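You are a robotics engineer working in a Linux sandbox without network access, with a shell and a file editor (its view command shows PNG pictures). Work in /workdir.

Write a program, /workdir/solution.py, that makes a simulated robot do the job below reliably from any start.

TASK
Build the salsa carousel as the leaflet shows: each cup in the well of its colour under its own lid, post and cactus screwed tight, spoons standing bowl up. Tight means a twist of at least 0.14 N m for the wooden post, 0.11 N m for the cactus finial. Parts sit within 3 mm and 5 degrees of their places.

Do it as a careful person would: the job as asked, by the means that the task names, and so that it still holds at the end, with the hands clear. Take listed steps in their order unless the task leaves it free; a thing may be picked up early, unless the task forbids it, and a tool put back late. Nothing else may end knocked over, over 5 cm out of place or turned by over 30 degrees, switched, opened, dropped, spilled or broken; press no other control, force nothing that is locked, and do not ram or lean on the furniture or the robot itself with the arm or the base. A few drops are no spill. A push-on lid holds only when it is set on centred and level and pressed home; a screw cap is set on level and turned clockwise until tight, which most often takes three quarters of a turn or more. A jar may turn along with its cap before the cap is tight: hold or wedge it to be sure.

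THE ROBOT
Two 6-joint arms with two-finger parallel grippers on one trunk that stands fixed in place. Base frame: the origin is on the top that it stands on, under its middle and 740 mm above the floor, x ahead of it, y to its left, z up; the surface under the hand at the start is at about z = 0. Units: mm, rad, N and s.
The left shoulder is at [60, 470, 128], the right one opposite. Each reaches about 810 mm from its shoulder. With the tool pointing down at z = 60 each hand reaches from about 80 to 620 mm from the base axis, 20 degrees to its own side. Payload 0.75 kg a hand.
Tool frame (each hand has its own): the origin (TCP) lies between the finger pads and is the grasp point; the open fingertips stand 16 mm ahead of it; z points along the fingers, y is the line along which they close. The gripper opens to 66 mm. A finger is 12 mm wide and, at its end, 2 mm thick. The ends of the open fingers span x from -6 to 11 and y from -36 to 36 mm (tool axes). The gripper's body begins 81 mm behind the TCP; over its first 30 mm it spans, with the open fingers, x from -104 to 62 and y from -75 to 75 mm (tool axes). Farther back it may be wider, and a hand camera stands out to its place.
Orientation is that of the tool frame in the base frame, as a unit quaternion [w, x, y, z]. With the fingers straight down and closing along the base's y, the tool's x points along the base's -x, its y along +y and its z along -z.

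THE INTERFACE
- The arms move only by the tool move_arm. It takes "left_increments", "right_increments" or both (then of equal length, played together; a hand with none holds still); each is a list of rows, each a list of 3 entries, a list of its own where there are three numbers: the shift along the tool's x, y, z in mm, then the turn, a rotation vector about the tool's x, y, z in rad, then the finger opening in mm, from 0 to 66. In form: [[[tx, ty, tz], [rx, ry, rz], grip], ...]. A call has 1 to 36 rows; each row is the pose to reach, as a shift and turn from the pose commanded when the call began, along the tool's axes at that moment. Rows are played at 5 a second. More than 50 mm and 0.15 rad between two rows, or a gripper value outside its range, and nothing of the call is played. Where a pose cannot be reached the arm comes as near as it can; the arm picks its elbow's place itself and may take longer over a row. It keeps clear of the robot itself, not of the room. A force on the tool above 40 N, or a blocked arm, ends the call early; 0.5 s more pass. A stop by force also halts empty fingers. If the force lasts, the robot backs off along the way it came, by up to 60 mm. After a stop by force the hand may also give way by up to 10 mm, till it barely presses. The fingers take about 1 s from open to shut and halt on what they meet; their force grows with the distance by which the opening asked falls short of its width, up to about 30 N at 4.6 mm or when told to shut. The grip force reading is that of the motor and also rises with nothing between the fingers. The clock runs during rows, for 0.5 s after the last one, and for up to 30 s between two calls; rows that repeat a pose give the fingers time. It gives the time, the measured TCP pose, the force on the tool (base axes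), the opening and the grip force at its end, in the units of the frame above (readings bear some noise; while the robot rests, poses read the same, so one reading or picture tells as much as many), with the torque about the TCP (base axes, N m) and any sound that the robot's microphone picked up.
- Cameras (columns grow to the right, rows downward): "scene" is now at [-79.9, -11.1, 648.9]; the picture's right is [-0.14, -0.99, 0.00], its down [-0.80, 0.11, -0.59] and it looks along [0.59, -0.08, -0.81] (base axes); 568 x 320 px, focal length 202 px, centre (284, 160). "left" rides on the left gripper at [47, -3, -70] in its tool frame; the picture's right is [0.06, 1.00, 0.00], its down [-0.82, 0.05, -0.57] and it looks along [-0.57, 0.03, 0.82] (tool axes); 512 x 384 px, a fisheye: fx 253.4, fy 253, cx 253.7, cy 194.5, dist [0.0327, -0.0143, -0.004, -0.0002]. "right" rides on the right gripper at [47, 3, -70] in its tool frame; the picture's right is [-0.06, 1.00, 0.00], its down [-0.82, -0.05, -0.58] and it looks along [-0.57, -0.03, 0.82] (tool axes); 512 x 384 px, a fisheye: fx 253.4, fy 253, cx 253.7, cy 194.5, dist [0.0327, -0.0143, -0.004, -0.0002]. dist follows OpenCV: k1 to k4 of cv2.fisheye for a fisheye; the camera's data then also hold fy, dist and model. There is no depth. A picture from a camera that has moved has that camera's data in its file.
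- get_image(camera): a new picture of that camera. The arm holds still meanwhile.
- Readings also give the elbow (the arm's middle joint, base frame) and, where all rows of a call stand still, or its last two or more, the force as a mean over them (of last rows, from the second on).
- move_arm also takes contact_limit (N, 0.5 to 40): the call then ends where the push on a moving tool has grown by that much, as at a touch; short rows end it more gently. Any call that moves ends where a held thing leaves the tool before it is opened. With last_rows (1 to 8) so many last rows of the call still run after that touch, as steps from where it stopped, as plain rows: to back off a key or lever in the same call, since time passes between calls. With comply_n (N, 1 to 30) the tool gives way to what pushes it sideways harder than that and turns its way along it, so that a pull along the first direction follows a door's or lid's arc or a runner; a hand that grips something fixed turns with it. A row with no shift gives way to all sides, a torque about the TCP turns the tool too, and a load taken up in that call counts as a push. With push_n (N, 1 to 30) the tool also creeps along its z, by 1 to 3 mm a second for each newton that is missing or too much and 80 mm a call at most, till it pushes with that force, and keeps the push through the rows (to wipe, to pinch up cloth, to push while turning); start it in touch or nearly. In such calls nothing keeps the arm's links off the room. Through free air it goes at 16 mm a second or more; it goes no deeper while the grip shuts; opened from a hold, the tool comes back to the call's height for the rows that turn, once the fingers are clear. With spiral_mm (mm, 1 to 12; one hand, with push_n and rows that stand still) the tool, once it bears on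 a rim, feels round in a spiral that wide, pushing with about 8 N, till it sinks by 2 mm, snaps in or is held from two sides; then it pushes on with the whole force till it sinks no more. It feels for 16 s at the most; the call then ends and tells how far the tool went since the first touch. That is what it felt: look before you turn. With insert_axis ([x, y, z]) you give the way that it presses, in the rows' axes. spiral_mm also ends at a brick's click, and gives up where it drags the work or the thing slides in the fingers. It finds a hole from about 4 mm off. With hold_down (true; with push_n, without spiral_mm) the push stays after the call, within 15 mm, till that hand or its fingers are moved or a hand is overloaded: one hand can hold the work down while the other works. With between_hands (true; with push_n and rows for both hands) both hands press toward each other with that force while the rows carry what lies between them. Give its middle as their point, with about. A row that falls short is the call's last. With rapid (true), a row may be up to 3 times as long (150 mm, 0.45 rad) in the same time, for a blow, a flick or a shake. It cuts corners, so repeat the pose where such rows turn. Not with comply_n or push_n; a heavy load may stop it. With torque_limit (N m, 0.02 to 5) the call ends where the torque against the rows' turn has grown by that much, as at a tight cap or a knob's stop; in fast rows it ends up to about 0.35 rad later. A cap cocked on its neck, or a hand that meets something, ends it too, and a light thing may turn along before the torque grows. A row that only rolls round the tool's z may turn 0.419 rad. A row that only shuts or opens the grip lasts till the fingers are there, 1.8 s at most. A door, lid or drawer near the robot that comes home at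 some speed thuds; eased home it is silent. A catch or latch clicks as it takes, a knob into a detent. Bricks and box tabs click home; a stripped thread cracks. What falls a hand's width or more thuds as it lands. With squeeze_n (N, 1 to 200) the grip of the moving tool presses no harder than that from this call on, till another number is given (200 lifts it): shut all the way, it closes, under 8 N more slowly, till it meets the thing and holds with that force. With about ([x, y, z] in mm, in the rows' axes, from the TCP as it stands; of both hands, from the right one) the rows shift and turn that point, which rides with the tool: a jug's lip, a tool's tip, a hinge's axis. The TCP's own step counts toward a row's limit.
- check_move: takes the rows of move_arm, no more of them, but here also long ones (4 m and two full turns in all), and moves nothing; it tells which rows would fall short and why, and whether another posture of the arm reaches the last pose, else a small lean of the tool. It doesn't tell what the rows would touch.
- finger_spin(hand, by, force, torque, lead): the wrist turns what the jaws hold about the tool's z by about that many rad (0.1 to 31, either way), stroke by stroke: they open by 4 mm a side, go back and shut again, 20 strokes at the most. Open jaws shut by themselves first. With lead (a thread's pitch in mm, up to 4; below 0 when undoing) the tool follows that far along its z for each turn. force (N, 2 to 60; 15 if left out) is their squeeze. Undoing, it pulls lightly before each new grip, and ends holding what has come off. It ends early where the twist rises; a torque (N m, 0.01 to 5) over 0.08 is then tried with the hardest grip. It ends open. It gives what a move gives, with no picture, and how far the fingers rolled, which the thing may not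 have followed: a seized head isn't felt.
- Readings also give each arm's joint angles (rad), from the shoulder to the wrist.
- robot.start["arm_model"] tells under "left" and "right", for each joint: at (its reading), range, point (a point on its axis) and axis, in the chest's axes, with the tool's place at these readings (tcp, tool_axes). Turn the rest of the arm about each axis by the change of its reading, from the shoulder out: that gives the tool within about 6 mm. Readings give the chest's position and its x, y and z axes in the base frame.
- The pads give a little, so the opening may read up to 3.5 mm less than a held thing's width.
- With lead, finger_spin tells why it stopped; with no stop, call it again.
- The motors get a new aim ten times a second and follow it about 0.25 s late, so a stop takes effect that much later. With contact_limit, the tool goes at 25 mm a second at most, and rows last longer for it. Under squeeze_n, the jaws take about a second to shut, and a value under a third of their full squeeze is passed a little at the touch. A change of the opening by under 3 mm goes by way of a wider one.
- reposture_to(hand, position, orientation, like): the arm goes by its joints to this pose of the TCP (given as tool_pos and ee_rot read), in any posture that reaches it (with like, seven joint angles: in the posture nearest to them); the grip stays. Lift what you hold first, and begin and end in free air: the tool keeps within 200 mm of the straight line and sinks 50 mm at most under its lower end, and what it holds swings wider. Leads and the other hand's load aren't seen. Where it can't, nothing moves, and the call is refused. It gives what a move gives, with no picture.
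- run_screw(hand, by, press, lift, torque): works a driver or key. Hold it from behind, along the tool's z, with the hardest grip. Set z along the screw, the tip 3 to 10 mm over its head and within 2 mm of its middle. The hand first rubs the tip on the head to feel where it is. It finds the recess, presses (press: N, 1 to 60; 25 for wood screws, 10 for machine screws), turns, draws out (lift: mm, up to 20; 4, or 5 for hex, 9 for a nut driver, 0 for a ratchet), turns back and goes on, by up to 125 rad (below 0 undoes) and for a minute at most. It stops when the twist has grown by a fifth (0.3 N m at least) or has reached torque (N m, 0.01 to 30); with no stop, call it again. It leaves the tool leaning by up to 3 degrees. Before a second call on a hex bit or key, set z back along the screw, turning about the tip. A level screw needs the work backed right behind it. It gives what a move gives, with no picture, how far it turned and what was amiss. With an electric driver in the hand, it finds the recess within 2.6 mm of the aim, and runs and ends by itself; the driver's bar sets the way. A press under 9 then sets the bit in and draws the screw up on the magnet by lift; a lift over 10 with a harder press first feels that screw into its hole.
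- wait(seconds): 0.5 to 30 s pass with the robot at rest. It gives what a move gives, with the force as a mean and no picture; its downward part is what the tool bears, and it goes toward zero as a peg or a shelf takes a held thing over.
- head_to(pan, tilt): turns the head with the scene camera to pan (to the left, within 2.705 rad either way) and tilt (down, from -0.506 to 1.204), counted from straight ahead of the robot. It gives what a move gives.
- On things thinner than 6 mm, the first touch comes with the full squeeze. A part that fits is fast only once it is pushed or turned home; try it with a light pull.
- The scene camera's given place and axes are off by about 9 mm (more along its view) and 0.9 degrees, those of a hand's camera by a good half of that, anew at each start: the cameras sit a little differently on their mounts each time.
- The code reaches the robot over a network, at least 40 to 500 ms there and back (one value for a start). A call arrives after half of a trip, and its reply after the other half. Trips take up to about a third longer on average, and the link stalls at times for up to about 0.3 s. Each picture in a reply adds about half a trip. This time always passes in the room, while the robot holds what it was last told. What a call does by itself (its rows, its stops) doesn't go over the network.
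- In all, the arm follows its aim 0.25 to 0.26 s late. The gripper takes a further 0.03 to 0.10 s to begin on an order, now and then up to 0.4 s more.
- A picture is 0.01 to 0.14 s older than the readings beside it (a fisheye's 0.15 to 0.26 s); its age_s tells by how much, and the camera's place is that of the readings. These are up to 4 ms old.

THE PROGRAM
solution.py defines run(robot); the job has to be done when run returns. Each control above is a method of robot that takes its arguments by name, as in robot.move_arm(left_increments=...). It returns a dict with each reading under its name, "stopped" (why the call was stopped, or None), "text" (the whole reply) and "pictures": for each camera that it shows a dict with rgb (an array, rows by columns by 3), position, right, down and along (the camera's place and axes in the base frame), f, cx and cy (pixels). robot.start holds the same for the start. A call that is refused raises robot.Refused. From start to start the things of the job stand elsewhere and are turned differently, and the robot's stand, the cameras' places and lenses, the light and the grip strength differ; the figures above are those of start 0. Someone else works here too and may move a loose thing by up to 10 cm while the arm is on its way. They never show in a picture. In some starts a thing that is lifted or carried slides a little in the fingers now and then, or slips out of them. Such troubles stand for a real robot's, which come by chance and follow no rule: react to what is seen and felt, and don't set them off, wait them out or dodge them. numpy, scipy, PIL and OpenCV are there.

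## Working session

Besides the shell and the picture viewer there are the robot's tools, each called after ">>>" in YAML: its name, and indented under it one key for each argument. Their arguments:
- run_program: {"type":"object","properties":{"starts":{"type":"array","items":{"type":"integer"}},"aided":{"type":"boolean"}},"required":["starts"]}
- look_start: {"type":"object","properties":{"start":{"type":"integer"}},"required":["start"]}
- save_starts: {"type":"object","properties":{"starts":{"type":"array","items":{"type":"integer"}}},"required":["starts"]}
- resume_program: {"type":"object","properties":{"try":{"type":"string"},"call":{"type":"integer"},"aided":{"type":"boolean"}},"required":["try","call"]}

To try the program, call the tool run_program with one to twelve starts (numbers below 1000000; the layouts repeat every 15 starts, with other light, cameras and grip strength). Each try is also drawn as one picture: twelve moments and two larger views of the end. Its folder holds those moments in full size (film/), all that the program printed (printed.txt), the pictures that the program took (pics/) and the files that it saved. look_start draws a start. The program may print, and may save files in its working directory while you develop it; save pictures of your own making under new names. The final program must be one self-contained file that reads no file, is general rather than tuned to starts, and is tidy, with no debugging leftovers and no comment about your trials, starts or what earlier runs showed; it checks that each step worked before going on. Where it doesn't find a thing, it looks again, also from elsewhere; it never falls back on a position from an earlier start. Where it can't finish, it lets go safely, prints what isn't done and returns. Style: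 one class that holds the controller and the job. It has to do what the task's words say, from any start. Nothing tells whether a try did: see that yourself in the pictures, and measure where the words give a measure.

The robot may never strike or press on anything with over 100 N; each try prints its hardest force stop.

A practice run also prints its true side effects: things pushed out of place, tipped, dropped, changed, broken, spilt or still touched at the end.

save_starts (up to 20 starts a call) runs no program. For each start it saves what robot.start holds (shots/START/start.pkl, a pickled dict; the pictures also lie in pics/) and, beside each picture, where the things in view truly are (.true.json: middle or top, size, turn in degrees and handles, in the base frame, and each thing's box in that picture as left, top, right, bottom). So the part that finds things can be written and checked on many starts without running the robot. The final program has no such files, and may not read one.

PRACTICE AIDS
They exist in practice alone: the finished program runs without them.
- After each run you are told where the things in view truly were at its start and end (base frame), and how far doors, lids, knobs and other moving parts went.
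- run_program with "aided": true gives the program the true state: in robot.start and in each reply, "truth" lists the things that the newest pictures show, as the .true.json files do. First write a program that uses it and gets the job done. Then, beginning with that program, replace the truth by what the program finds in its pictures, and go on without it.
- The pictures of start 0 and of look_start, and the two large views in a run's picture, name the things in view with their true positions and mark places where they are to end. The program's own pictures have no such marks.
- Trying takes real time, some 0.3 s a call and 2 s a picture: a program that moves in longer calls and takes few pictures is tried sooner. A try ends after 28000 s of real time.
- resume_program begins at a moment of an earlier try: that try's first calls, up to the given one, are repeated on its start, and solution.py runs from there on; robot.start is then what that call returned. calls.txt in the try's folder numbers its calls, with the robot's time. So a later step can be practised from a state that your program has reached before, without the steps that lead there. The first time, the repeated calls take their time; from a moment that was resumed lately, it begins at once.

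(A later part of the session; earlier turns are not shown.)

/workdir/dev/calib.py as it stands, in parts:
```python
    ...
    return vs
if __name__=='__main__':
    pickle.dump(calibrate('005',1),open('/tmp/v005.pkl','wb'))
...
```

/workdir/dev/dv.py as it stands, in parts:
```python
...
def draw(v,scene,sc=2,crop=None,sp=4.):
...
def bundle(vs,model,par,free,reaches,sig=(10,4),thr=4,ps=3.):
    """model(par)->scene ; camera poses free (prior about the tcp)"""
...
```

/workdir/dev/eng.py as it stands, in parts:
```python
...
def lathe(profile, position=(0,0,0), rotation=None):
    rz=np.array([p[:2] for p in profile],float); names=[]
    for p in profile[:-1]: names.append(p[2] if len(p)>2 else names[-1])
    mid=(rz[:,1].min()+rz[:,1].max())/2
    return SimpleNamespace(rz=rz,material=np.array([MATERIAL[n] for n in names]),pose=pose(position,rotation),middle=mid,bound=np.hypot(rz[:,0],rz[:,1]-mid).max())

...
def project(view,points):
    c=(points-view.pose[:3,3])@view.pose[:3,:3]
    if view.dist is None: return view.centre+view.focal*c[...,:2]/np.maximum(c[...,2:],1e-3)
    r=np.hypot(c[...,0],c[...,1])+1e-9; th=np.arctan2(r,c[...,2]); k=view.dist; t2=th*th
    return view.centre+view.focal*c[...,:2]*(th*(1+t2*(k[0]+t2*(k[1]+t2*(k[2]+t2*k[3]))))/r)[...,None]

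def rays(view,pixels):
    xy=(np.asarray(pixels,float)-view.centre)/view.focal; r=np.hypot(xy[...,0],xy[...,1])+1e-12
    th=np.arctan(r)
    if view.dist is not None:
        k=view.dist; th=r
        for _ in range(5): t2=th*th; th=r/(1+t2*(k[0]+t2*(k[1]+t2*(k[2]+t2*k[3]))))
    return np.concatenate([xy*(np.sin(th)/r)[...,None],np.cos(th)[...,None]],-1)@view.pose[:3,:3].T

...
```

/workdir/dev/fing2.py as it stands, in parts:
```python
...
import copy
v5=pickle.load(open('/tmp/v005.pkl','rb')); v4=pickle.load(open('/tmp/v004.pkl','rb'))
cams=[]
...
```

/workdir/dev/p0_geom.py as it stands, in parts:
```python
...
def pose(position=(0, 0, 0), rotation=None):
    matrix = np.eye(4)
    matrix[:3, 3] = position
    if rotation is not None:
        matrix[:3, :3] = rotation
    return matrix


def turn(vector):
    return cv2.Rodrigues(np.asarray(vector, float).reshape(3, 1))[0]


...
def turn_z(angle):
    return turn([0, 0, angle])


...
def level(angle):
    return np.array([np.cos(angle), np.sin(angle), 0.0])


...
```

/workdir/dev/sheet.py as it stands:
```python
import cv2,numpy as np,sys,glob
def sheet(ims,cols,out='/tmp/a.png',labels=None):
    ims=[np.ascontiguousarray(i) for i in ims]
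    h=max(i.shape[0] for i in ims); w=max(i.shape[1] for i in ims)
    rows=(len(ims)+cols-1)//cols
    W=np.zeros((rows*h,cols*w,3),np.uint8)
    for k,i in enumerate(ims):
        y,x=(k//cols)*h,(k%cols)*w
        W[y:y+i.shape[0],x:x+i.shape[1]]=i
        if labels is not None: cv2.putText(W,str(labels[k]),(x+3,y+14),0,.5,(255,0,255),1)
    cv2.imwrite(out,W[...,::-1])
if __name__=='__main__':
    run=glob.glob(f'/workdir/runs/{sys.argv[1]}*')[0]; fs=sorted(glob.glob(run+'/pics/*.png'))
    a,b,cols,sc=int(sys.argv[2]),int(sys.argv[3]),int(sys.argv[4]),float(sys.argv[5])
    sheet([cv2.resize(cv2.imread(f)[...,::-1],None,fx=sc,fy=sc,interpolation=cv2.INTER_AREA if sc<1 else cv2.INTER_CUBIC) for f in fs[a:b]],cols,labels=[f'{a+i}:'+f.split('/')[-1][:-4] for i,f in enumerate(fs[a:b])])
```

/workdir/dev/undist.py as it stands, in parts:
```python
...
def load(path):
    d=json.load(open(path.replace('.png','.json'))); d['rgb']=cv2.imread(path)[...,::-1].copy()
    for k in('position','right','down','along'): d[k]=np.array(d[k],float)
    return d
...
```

View /tmp/a.png

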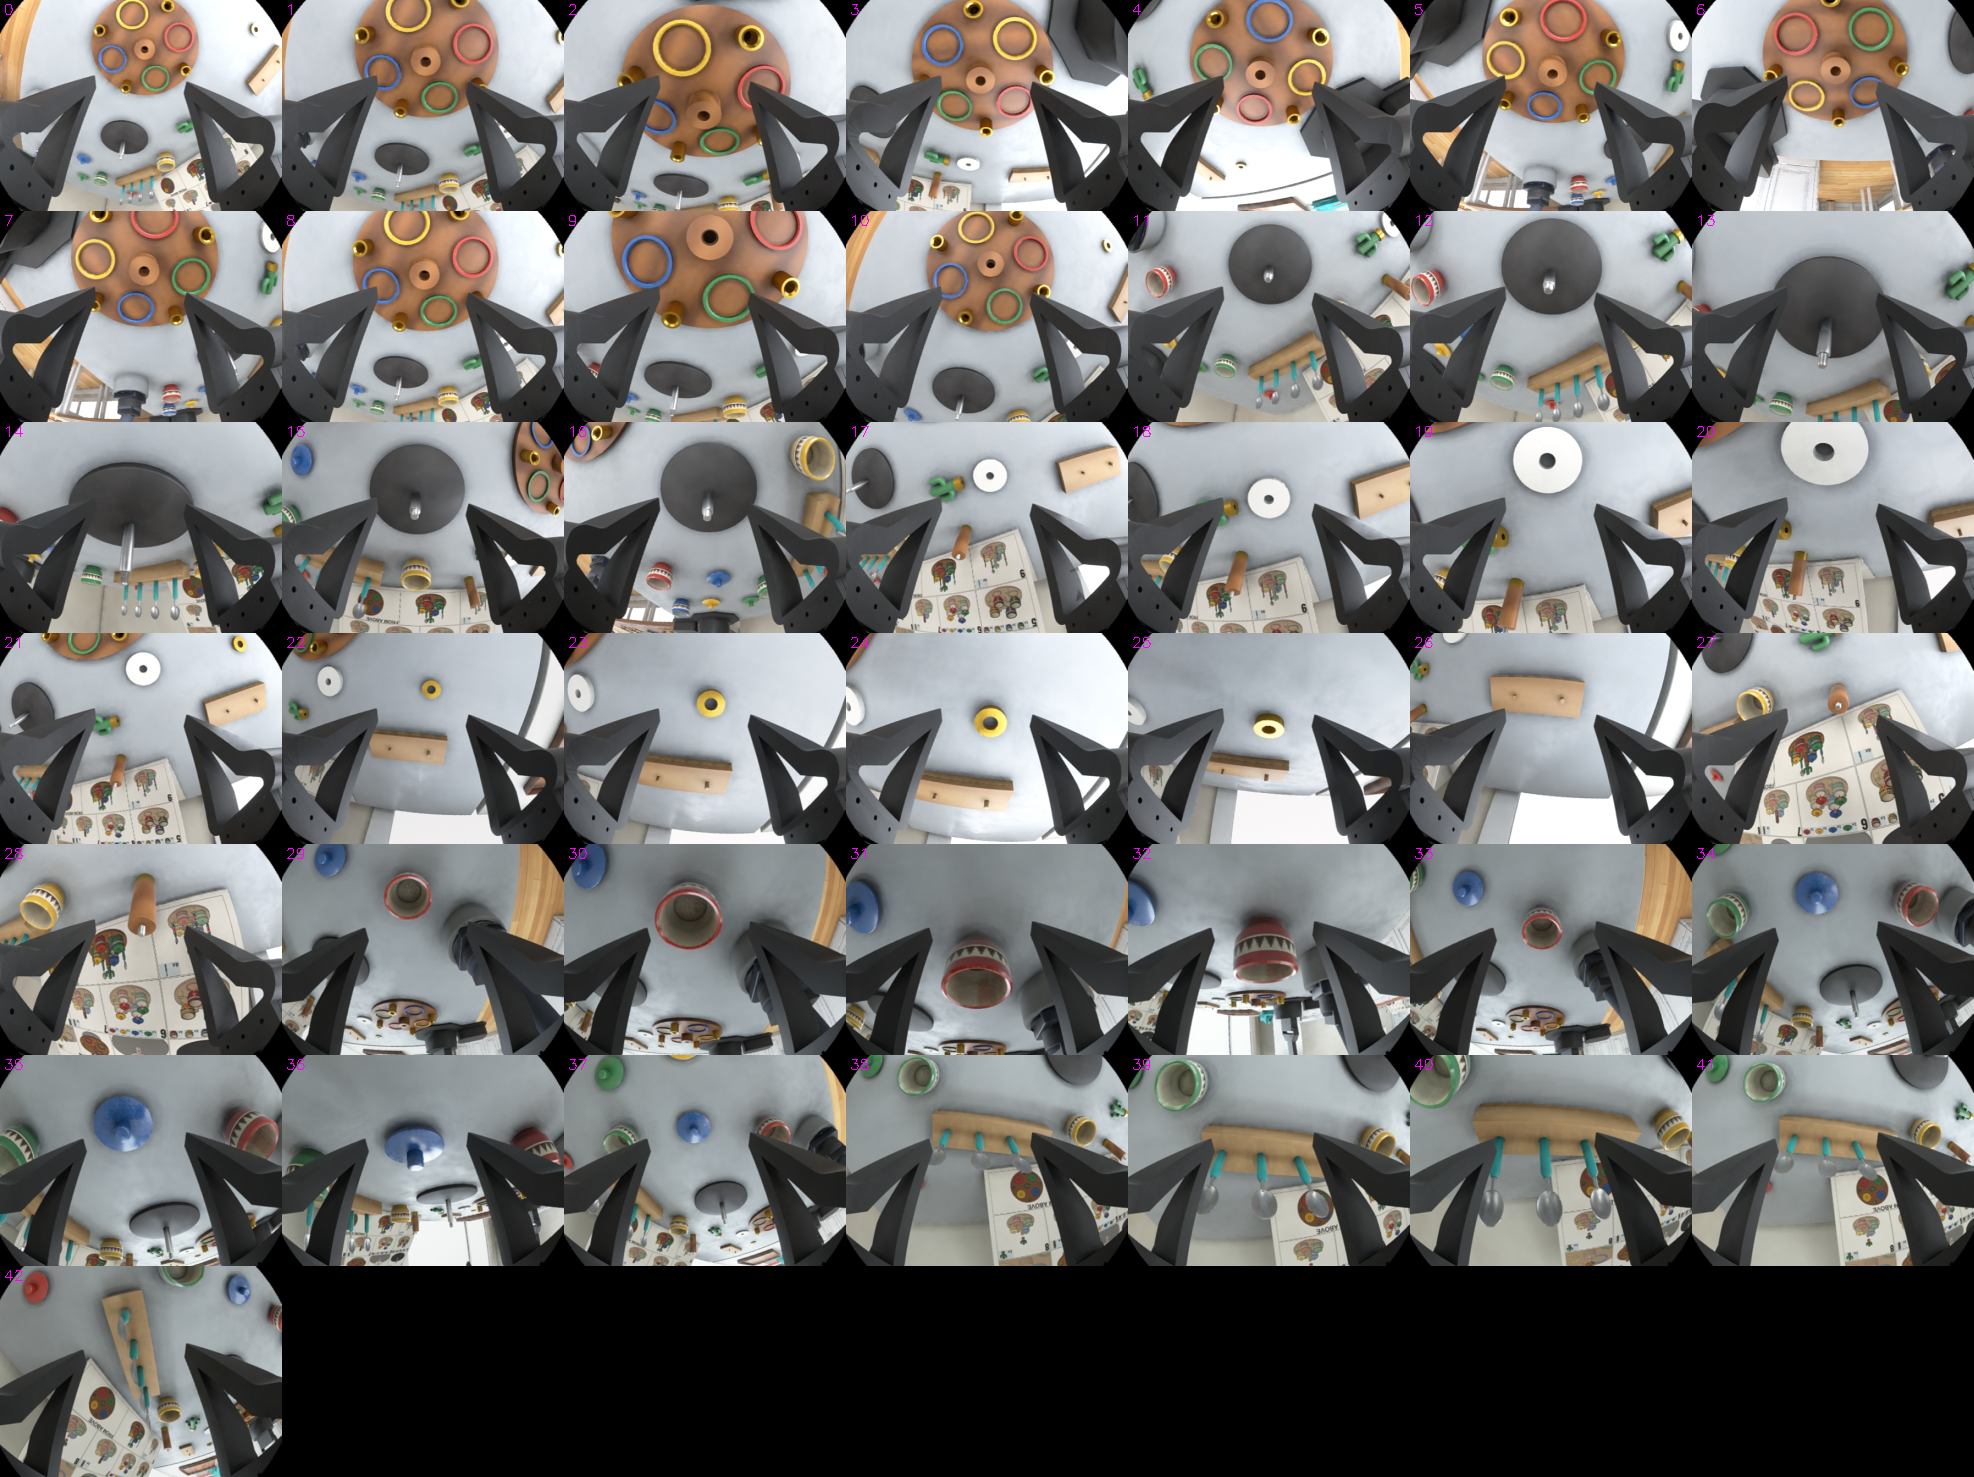

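```bash
cd /workdir/dev; cat > fit3.py <<'E'
from models0 import *
v5=pickle.load(open('/tmp/v005.pkl','rb')); v4=pickle.load(open('/tmp/v004.pkl','rb'))
def tri(obs):
    A=np.zeros((3,3));b=np.zeros(3)
    for v,u in obs:
        d=rays(v,np.array(u,float)); P=np.eye(3)-np.outer(d,d); A+=P;b+=P@v.pose[:3,3]
    return np.linalg.solve(A,b)
def onz(v,u,z):
    d=rays(v,np.array(u,float)); return v.pose[:3,3]+d*(z-v.pose[2,3])/d[2]
def ortho(v,o,ax,ay,w,h,sc=8):
    X,Y=np.meshgrid(np.arange(-w*sc,w*sc)/sc,np.arange(h[1]*sc,h[0]*sc,-1)/sc); uv=project(v,o+X[...,None]*ax+Y[...,None]*ay).astype(np.float32)
    im=cv2.remap(v.rgb,uv[...,0],uv[...,1],cv2.INTER_CUBIC).clip(0,255).astype(np.uint8)
    for z in range(h[0],h[1],10):
        y=int((h[1]-z)*sc); cv2.line(im,(0,y),(14,y),(255,0,255),1); cv2.putText(im,str(z),(14,y+4),0,.4,(255,0,255),1)
    for x in range(-(w//10)*10,w,10): cv2.line(im,(int((x+w)*sc),0),(int((x+w)*sc),12),(255,0,255),1)
    return im
def post(p): return [lathe([(p['pr'],0,'tube'),(p['pr'],p['pf'],'post'),(p['pr2'],p['pf']+.01),(p['pr2'],p['ph']),(p['ps'],p['ph'],'steel'),(p['ps'],p['pt']),(0,p['pt'])])]
if __name__=='__main__':
    u=v5[38:42]
    def full(i,x,y,P):
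        c=project(v5[i],np.array(P,float)); return (int(np.clip(c[0]-110,0,292))+x/2.8,int(np.clip(c[1]-110,0,164))+y/2.8)
    t=tri([(v5[38],full(38,358,1600-1232,(480,440,45))),(v5[39],full(39,978-616,1672-1232,(480,440,45))),(v5[40],full(40,1588-1232,1718-1232,(480,440,45)))]); print(t)
    p=dict(x=t[0],y=t[1],pr=12.5,pr2=12.5,pf=16,ph=t[2]-10,ps=3,pt=t[2])
    bundle(u,lambda p:[(post(p),pose([p['x'],p['y'],0]))],p,list(p),(10,8,5,3,2,2),(.3,.1),ps=10)
    ims=[draw(v,[(post(p),pose([p['x'],p['y'],0]))],4,250) for v in u]
    a=onz(v4[27],((1838-1692)/.55,(706-633)/.55),p['pt']); print(a)
    q={**p,'x':a[0],'y':a[1]}; u=[v4[i] for i in (27,28,20,19,18,17)]
    bundle(u,lambda p:[(post(p),pose([p['x'],p['y'],0]))],q,list(q),(10,8,5,3,2,2),(.3,.1),ps=10)
    ims+=[draw(v,[(post(q),pose([q['x'],q['y'],0]))],4,250) for v in u[:4]]
    sheet(ims,4)
E
python3 fit3.py
```

```text
[492.39 452.11  86.16]
med 0.275 x=493.04(0.47) y=452.39(0.21) pr=10.62(0.34) pr2=11.35(0.08) pf=6.07(2.25) ph=76.78(0.61) ps=2.92(0.13) pt=85.33(0.75)
[469.08 174.42  85.33]
med 0.264 x=470.33(0.22) y=174.27(0.20) pr=11.58(0.09) pr2=11.51(0.04) pf=12.06(0.61) ph=74.46(0.19) ps=2.85(0.08) pt=83.16(0.88)
```

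View /tmp/a.png

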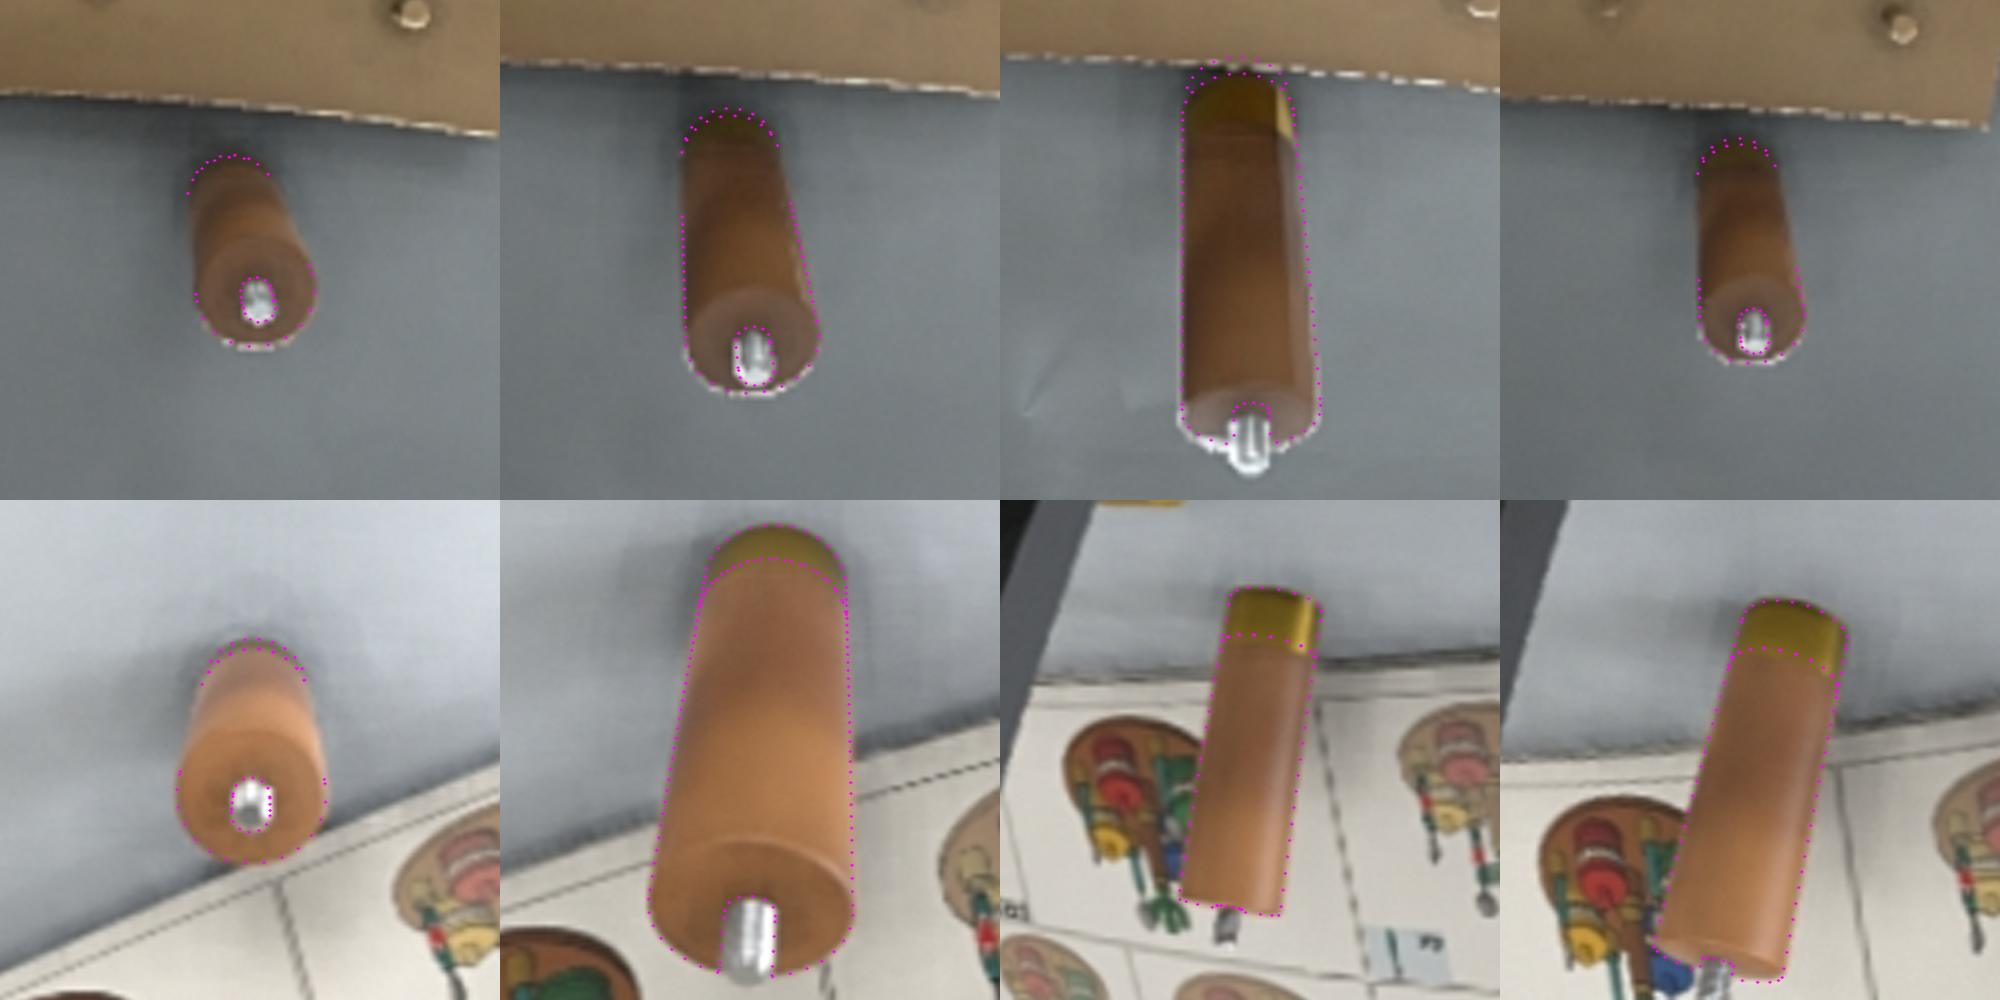

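```bash
cd /workdir/dev; cat > fit4.py <<'E'
from fit3 import *
ims=[]
for i in (11,12,13,17,18,21,19,27):
    v=v4[i]; v.blind[:]=False
    ims.append(ortho(v,np.array([392,195,11.]),np.array([1.,0,0]),np.array([0,1.,0]),45,(-50,50),5))
for i in (38,39,40,41):
    ims.append(ortho(v4[i],np.array([416,-150,0.]),level(np.radians(-104)),UP,35,(0,140),6)[:, :])
sheet(ims,4)
E
python3 fit4.py
```

```text
(no output)
```

View /tmp/a.png

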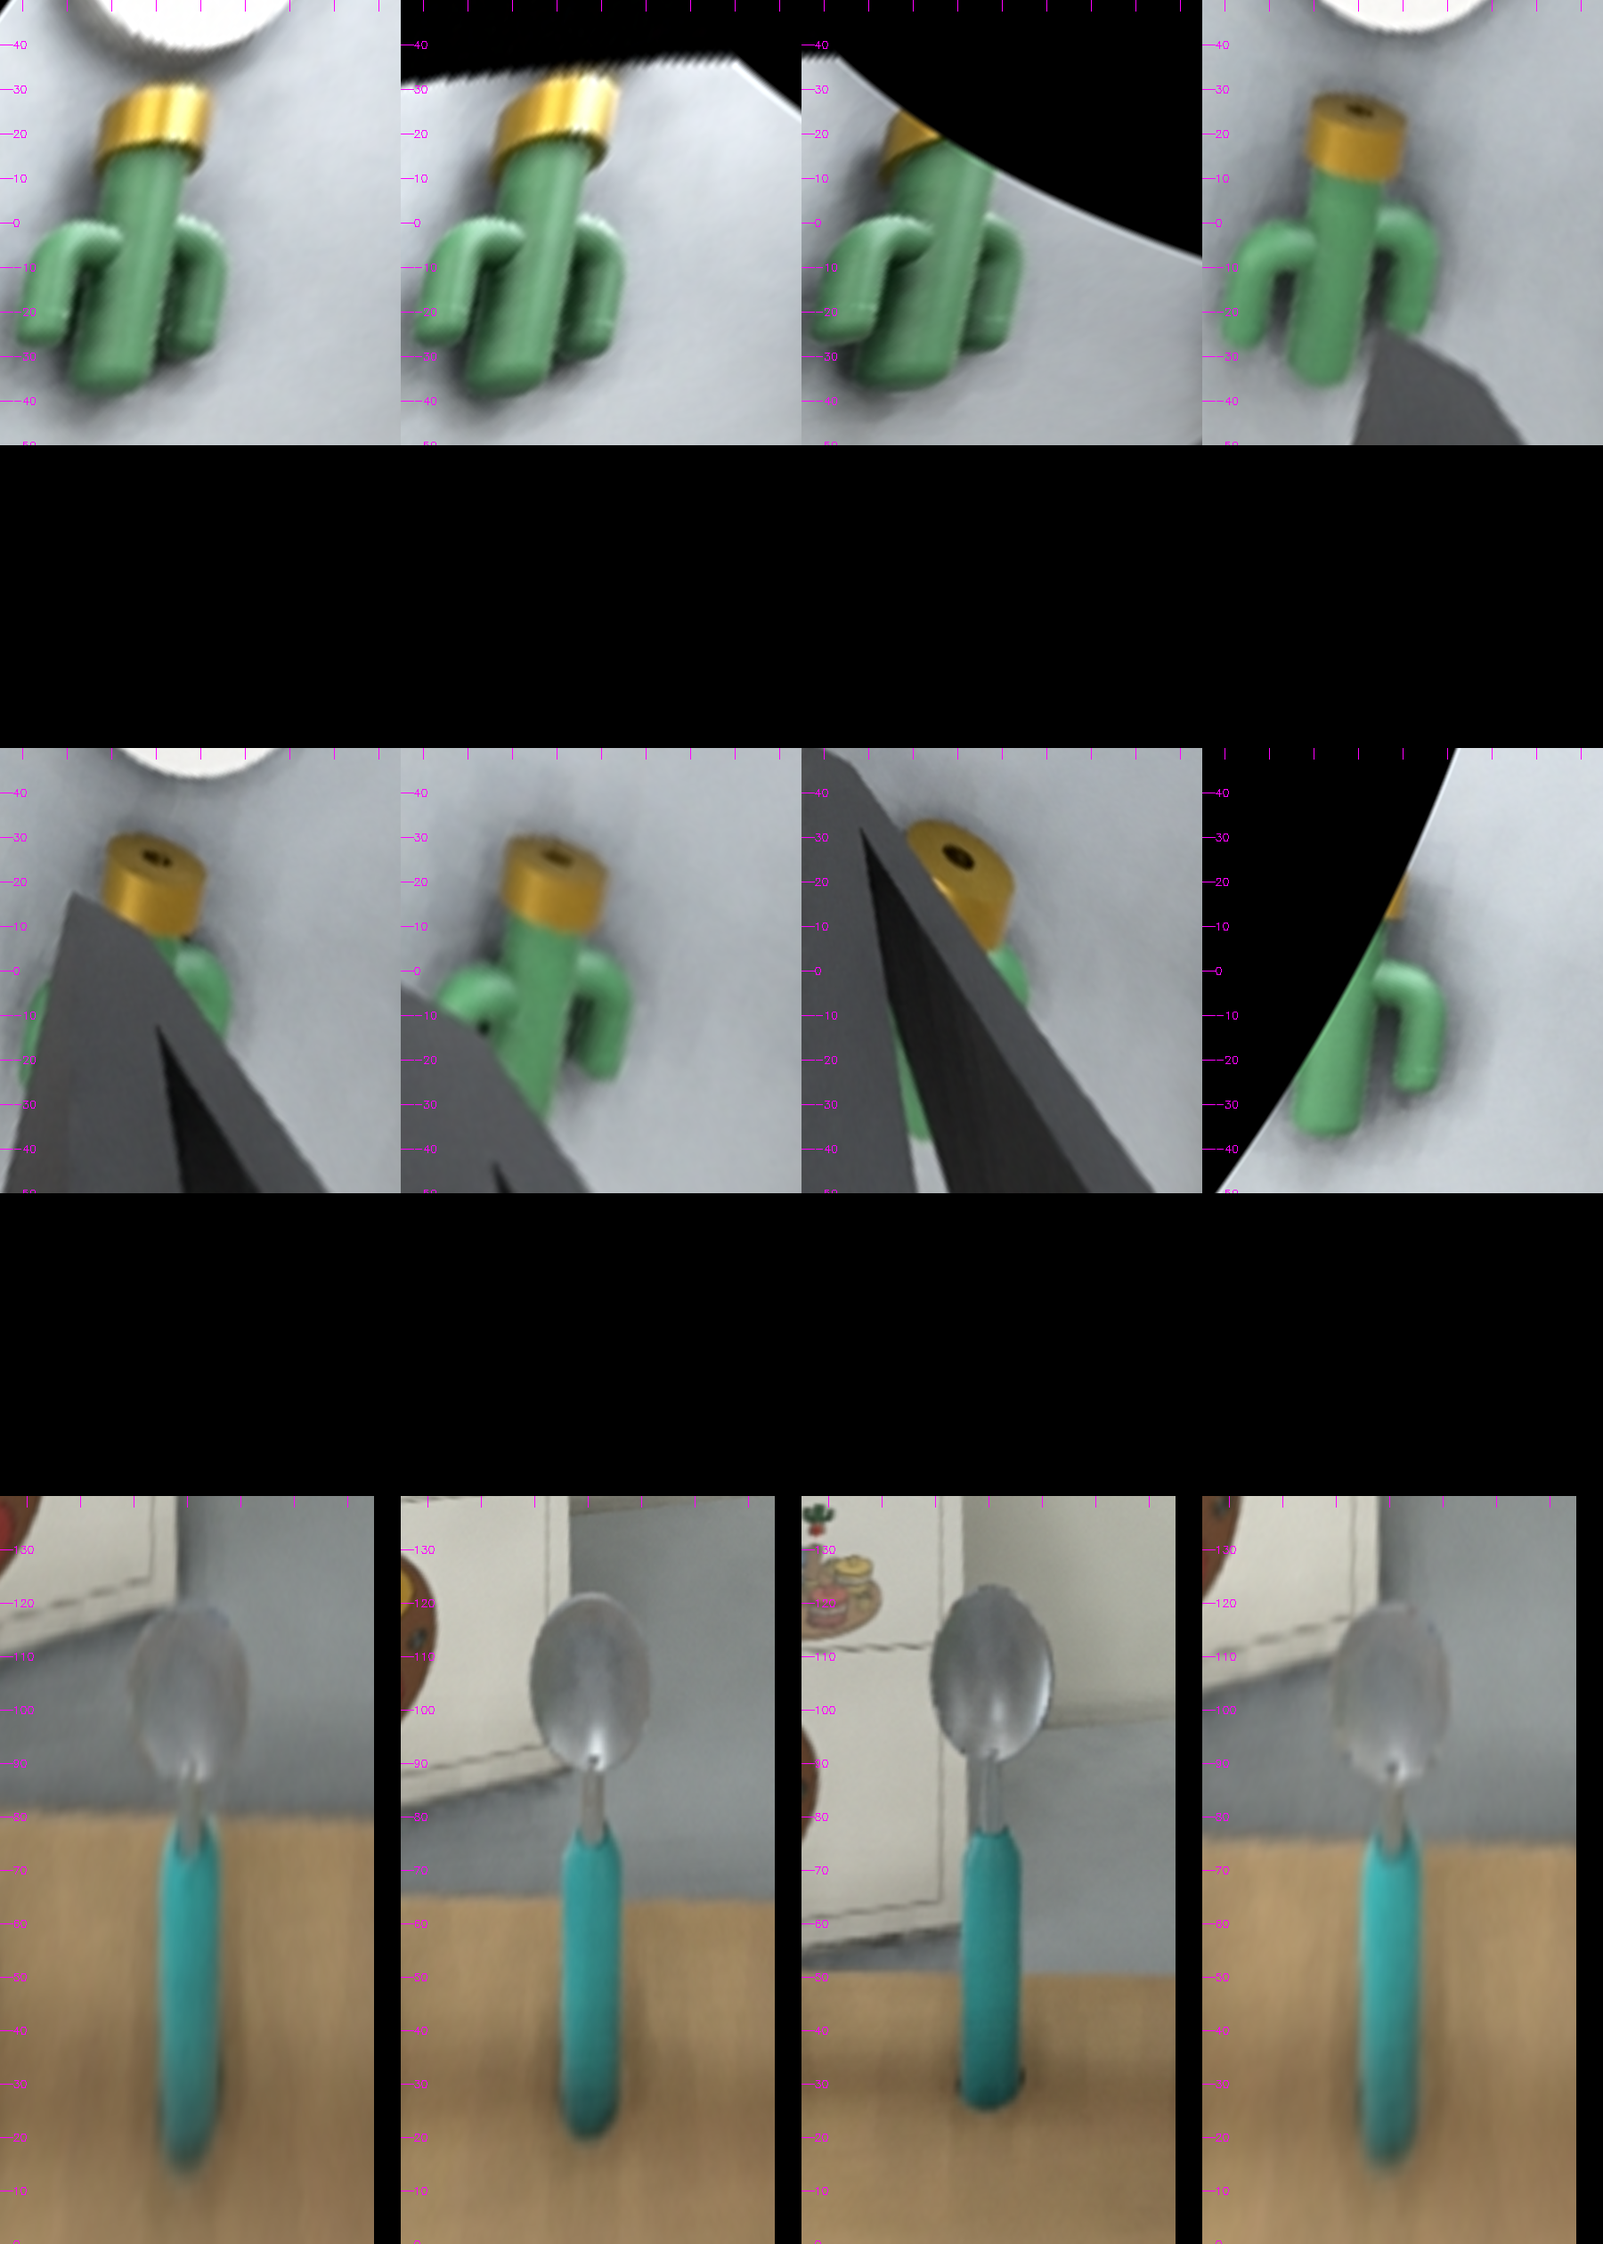

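```bash
cd /workdir/dev; cat > fit4.py <<'E'
from fit3 import *
def cactus(p):
    b=[lathe([(3,0,'brass'),(p['fr'],0,'tube'),(p['fr'],p['fh'],'brass'),(p['tr'],p['fh'],'cactus'),(p['tr'],p['th']-4),(p['tr']-1.5,p['th']-1.2),(p['tr']-4,p['th']),(0,p['th'])])]
    for s in(-1,1):
        b.append(lathe([(0,p['a0']-2,'cactus'),(p['ar'],p['a0']+2),(p['ar'],p['a1']-2.5),(p['ar']-2,p['a1']),(0,p['a1'])],(s*p['ax'],0,0)))
    b.append(lathe([(0,-p['ax'],'cactus'),(p['ar'],-p['ax']+3),(p['ar'],p['ax']-3),(0,p['ax'])],(0,0,p['a0']),turn([0,np.pi/2,0])))
    return b
p=dict(fr=11,fh=12,tr=8,th=62,ar=4.5,a0=29,a1=52,ax=19)
if __name__=='__main__':
    u=[v4[i] for i in (11,12,17,18,21,27,15,16,5,7)]
    def lying(p): return pose([p['x'],p['y'],p['z']],turn_z(p['yaw']/50)@turn([0,np.pi/2+p['pitch']/50,0])@turn_z(np.pi/2+p['roll']/50))
    q={**p,'x':382.,'y':220.,'z':11.,'yaw':np.radians(-98)*50,'pitch':0.,'roll':15.}
    bundle(u,lambda p:[(cactus(p),lying(p))],q,['x','y','yaw','roll','pitch'],(8,5,3),(.3,.1),ps=10)
    bundle(u,lambda p:[(cactus(p),lying(p))],q,list(q),(5,3,2,2,2),(.3,.1),ps=3)
    ims=[draw(v,[(cactus(q),lying(q))],4,200) for v in u[:5]]
    u=v5[25:38:2]
    c=project(v5[25],np.array([210,490,30.])); a=onz(v5[25],(int(np.clip(c[0]-110,0,292))+340/2.8,int(np.clip(c[1]-110,0,164))+335/2.8),60); print(a)
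    s={**{k:q[k] for k in p},'x':a[0],'y':a[1],'yaw':0.}
    st=lambda p:[(cactus(p),pose([p['x'],p['y'],0],turn_z(p['yaw']/50)))]
    bundle(u,st,s,['x','y','yaw'],(8,5,3),(.3,.1),ps=10)
    bundle(u,st,s,list(s),(5,3,2,2),(.3,.1),ps=3)
    ims+=[draw(v,st(s),4,200) for v in u[:5]]
    sheet(ims,5)
E
python3 fit4.py; cp /tmp/a.png /tmp/b.png
python3 - <<'E'
from fit3 import *
ims=[]
for i in (38,40,42):
    ims.append(ortho(v4[i],np.array([422.5,-125.5,30.]),level(np.radians(-104)),level(np.radians(-14)),130,(-50,50),3))
for i in (22,26,17):
    ims.append(ortho(v4[i],np.array([450,440,15.]),level(np.radians(-90)),level(0),130,(-50,60),3))
sheet(ims,2)
E
```

```text
med 0.616 x=381.84(0.23) y=220.18(0.21) yaw=-85.28(0.25) roll=-7.72(0.59) pitch=3.75(0.36)
med 0.259 fr=10.41(0.09) fh=10.46(0.22) tr=7.43(0.12) th=62.64(0.25) ar=5.88(0.16) a0=28.92(0.34) a1=50.61(0.30) ax=18.78(0.21) x=381.95(0.23) y=220.11(0.22) z=11.45(0.40) yaw=-85.46(0.19) pitch=3.63(0.33) roll=-12.92(0.64)
[211.16 497.2   60.  ]
med 0.579 x=212.26(0.19) y=496.65(0.14) yaw=6.80(0.39)
med 0.198 fr=11.00(0.06) fh=11.63(0.43) tr=7.79(0.04) th=62.25(0.28) ar=5.77(0.09) a0=30.77(0.86) a1=53.74(0.47) ax=18.60(0.38) x=212.91(0.20) y=496.95(0.13) yaw=13.37(0.21)
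```

View /tmp/b.png

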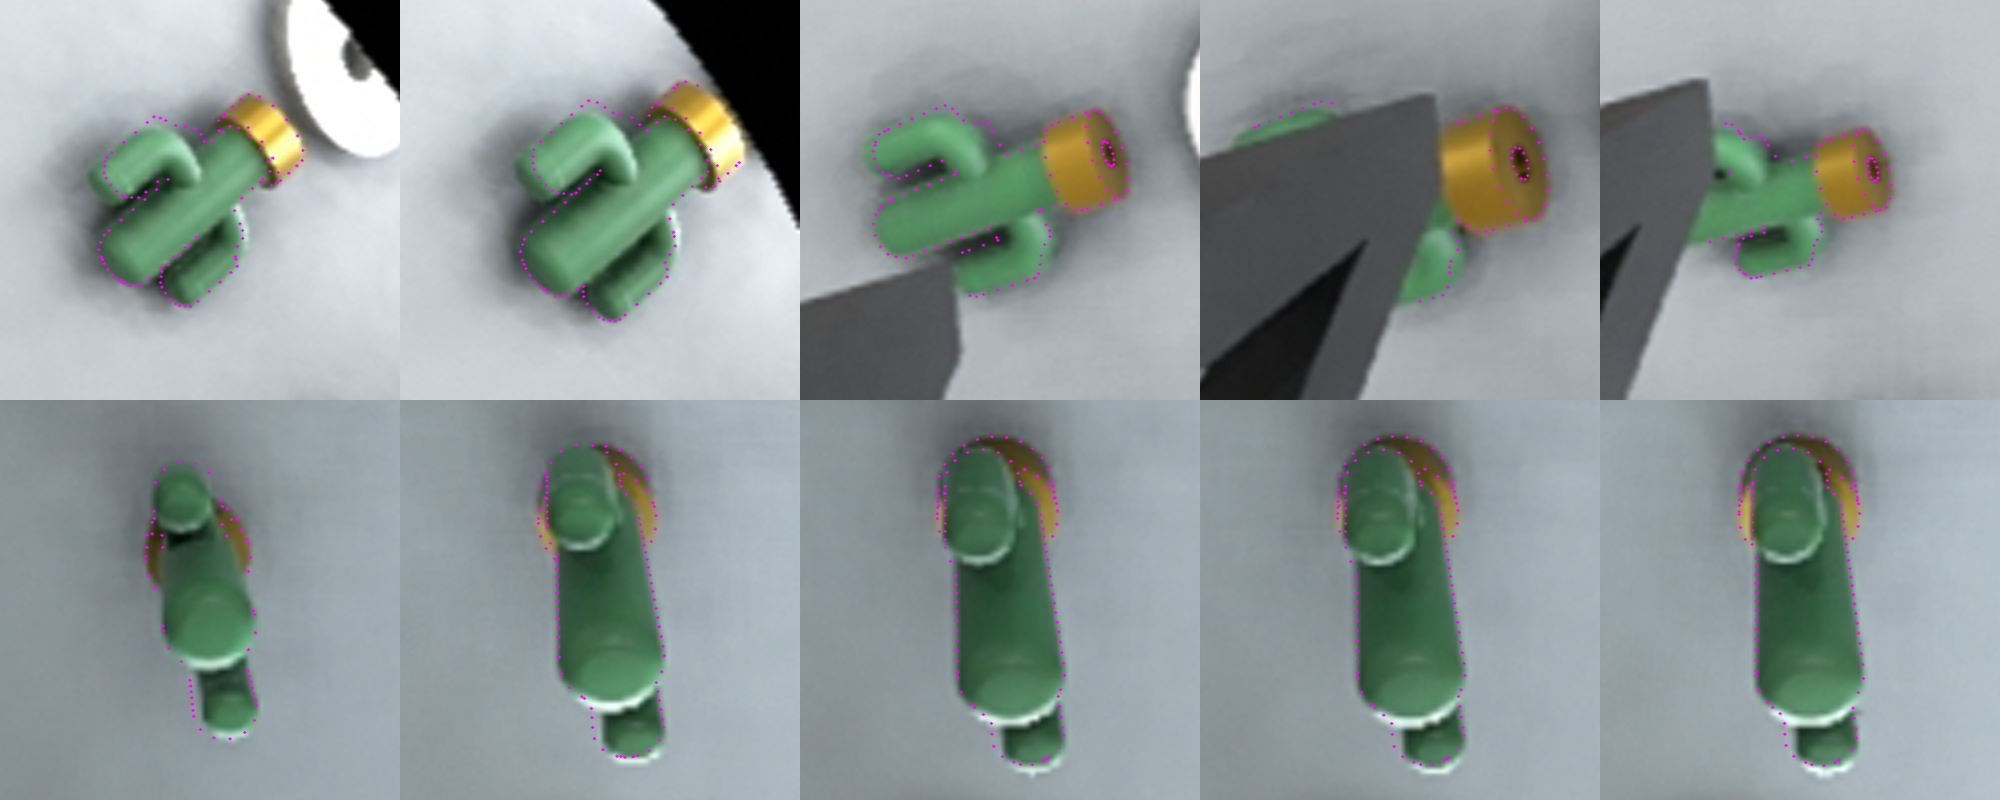

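View /tmp/a.png

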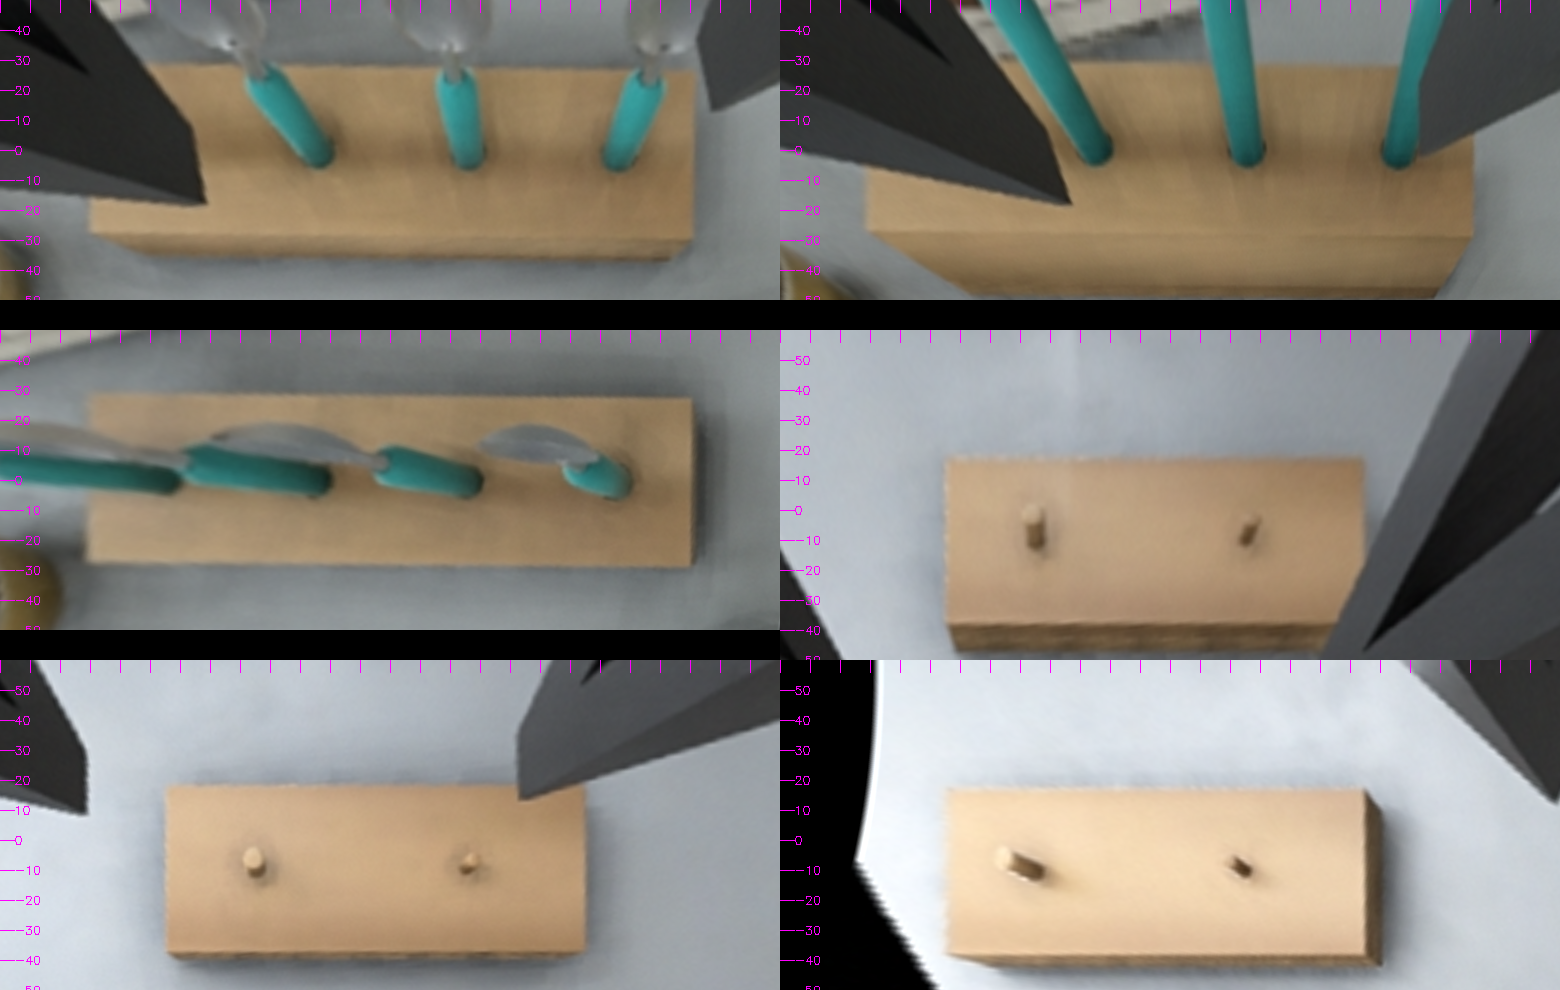

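```bash
cd /workdir/dev; python3 - <<'E'
from dv import *
v5=pickle.load(open('/tmp/v005.pkl','rb'))
g=lambda v:(255*(v.rgb/255)**.55).astype(np.uint8)
ims=[cv2.resize(g(v5[i])[90:],None,fx=1.9,fy=1.9,interpolation=cv2.INTER_CUBIC) for i in (10,11,12,13,14,15)]
sheet(ims,2,labels=[round(v5[i].w,1) for i in (10,11,12,13,14,15)])
E
```

```text
(no output)
```

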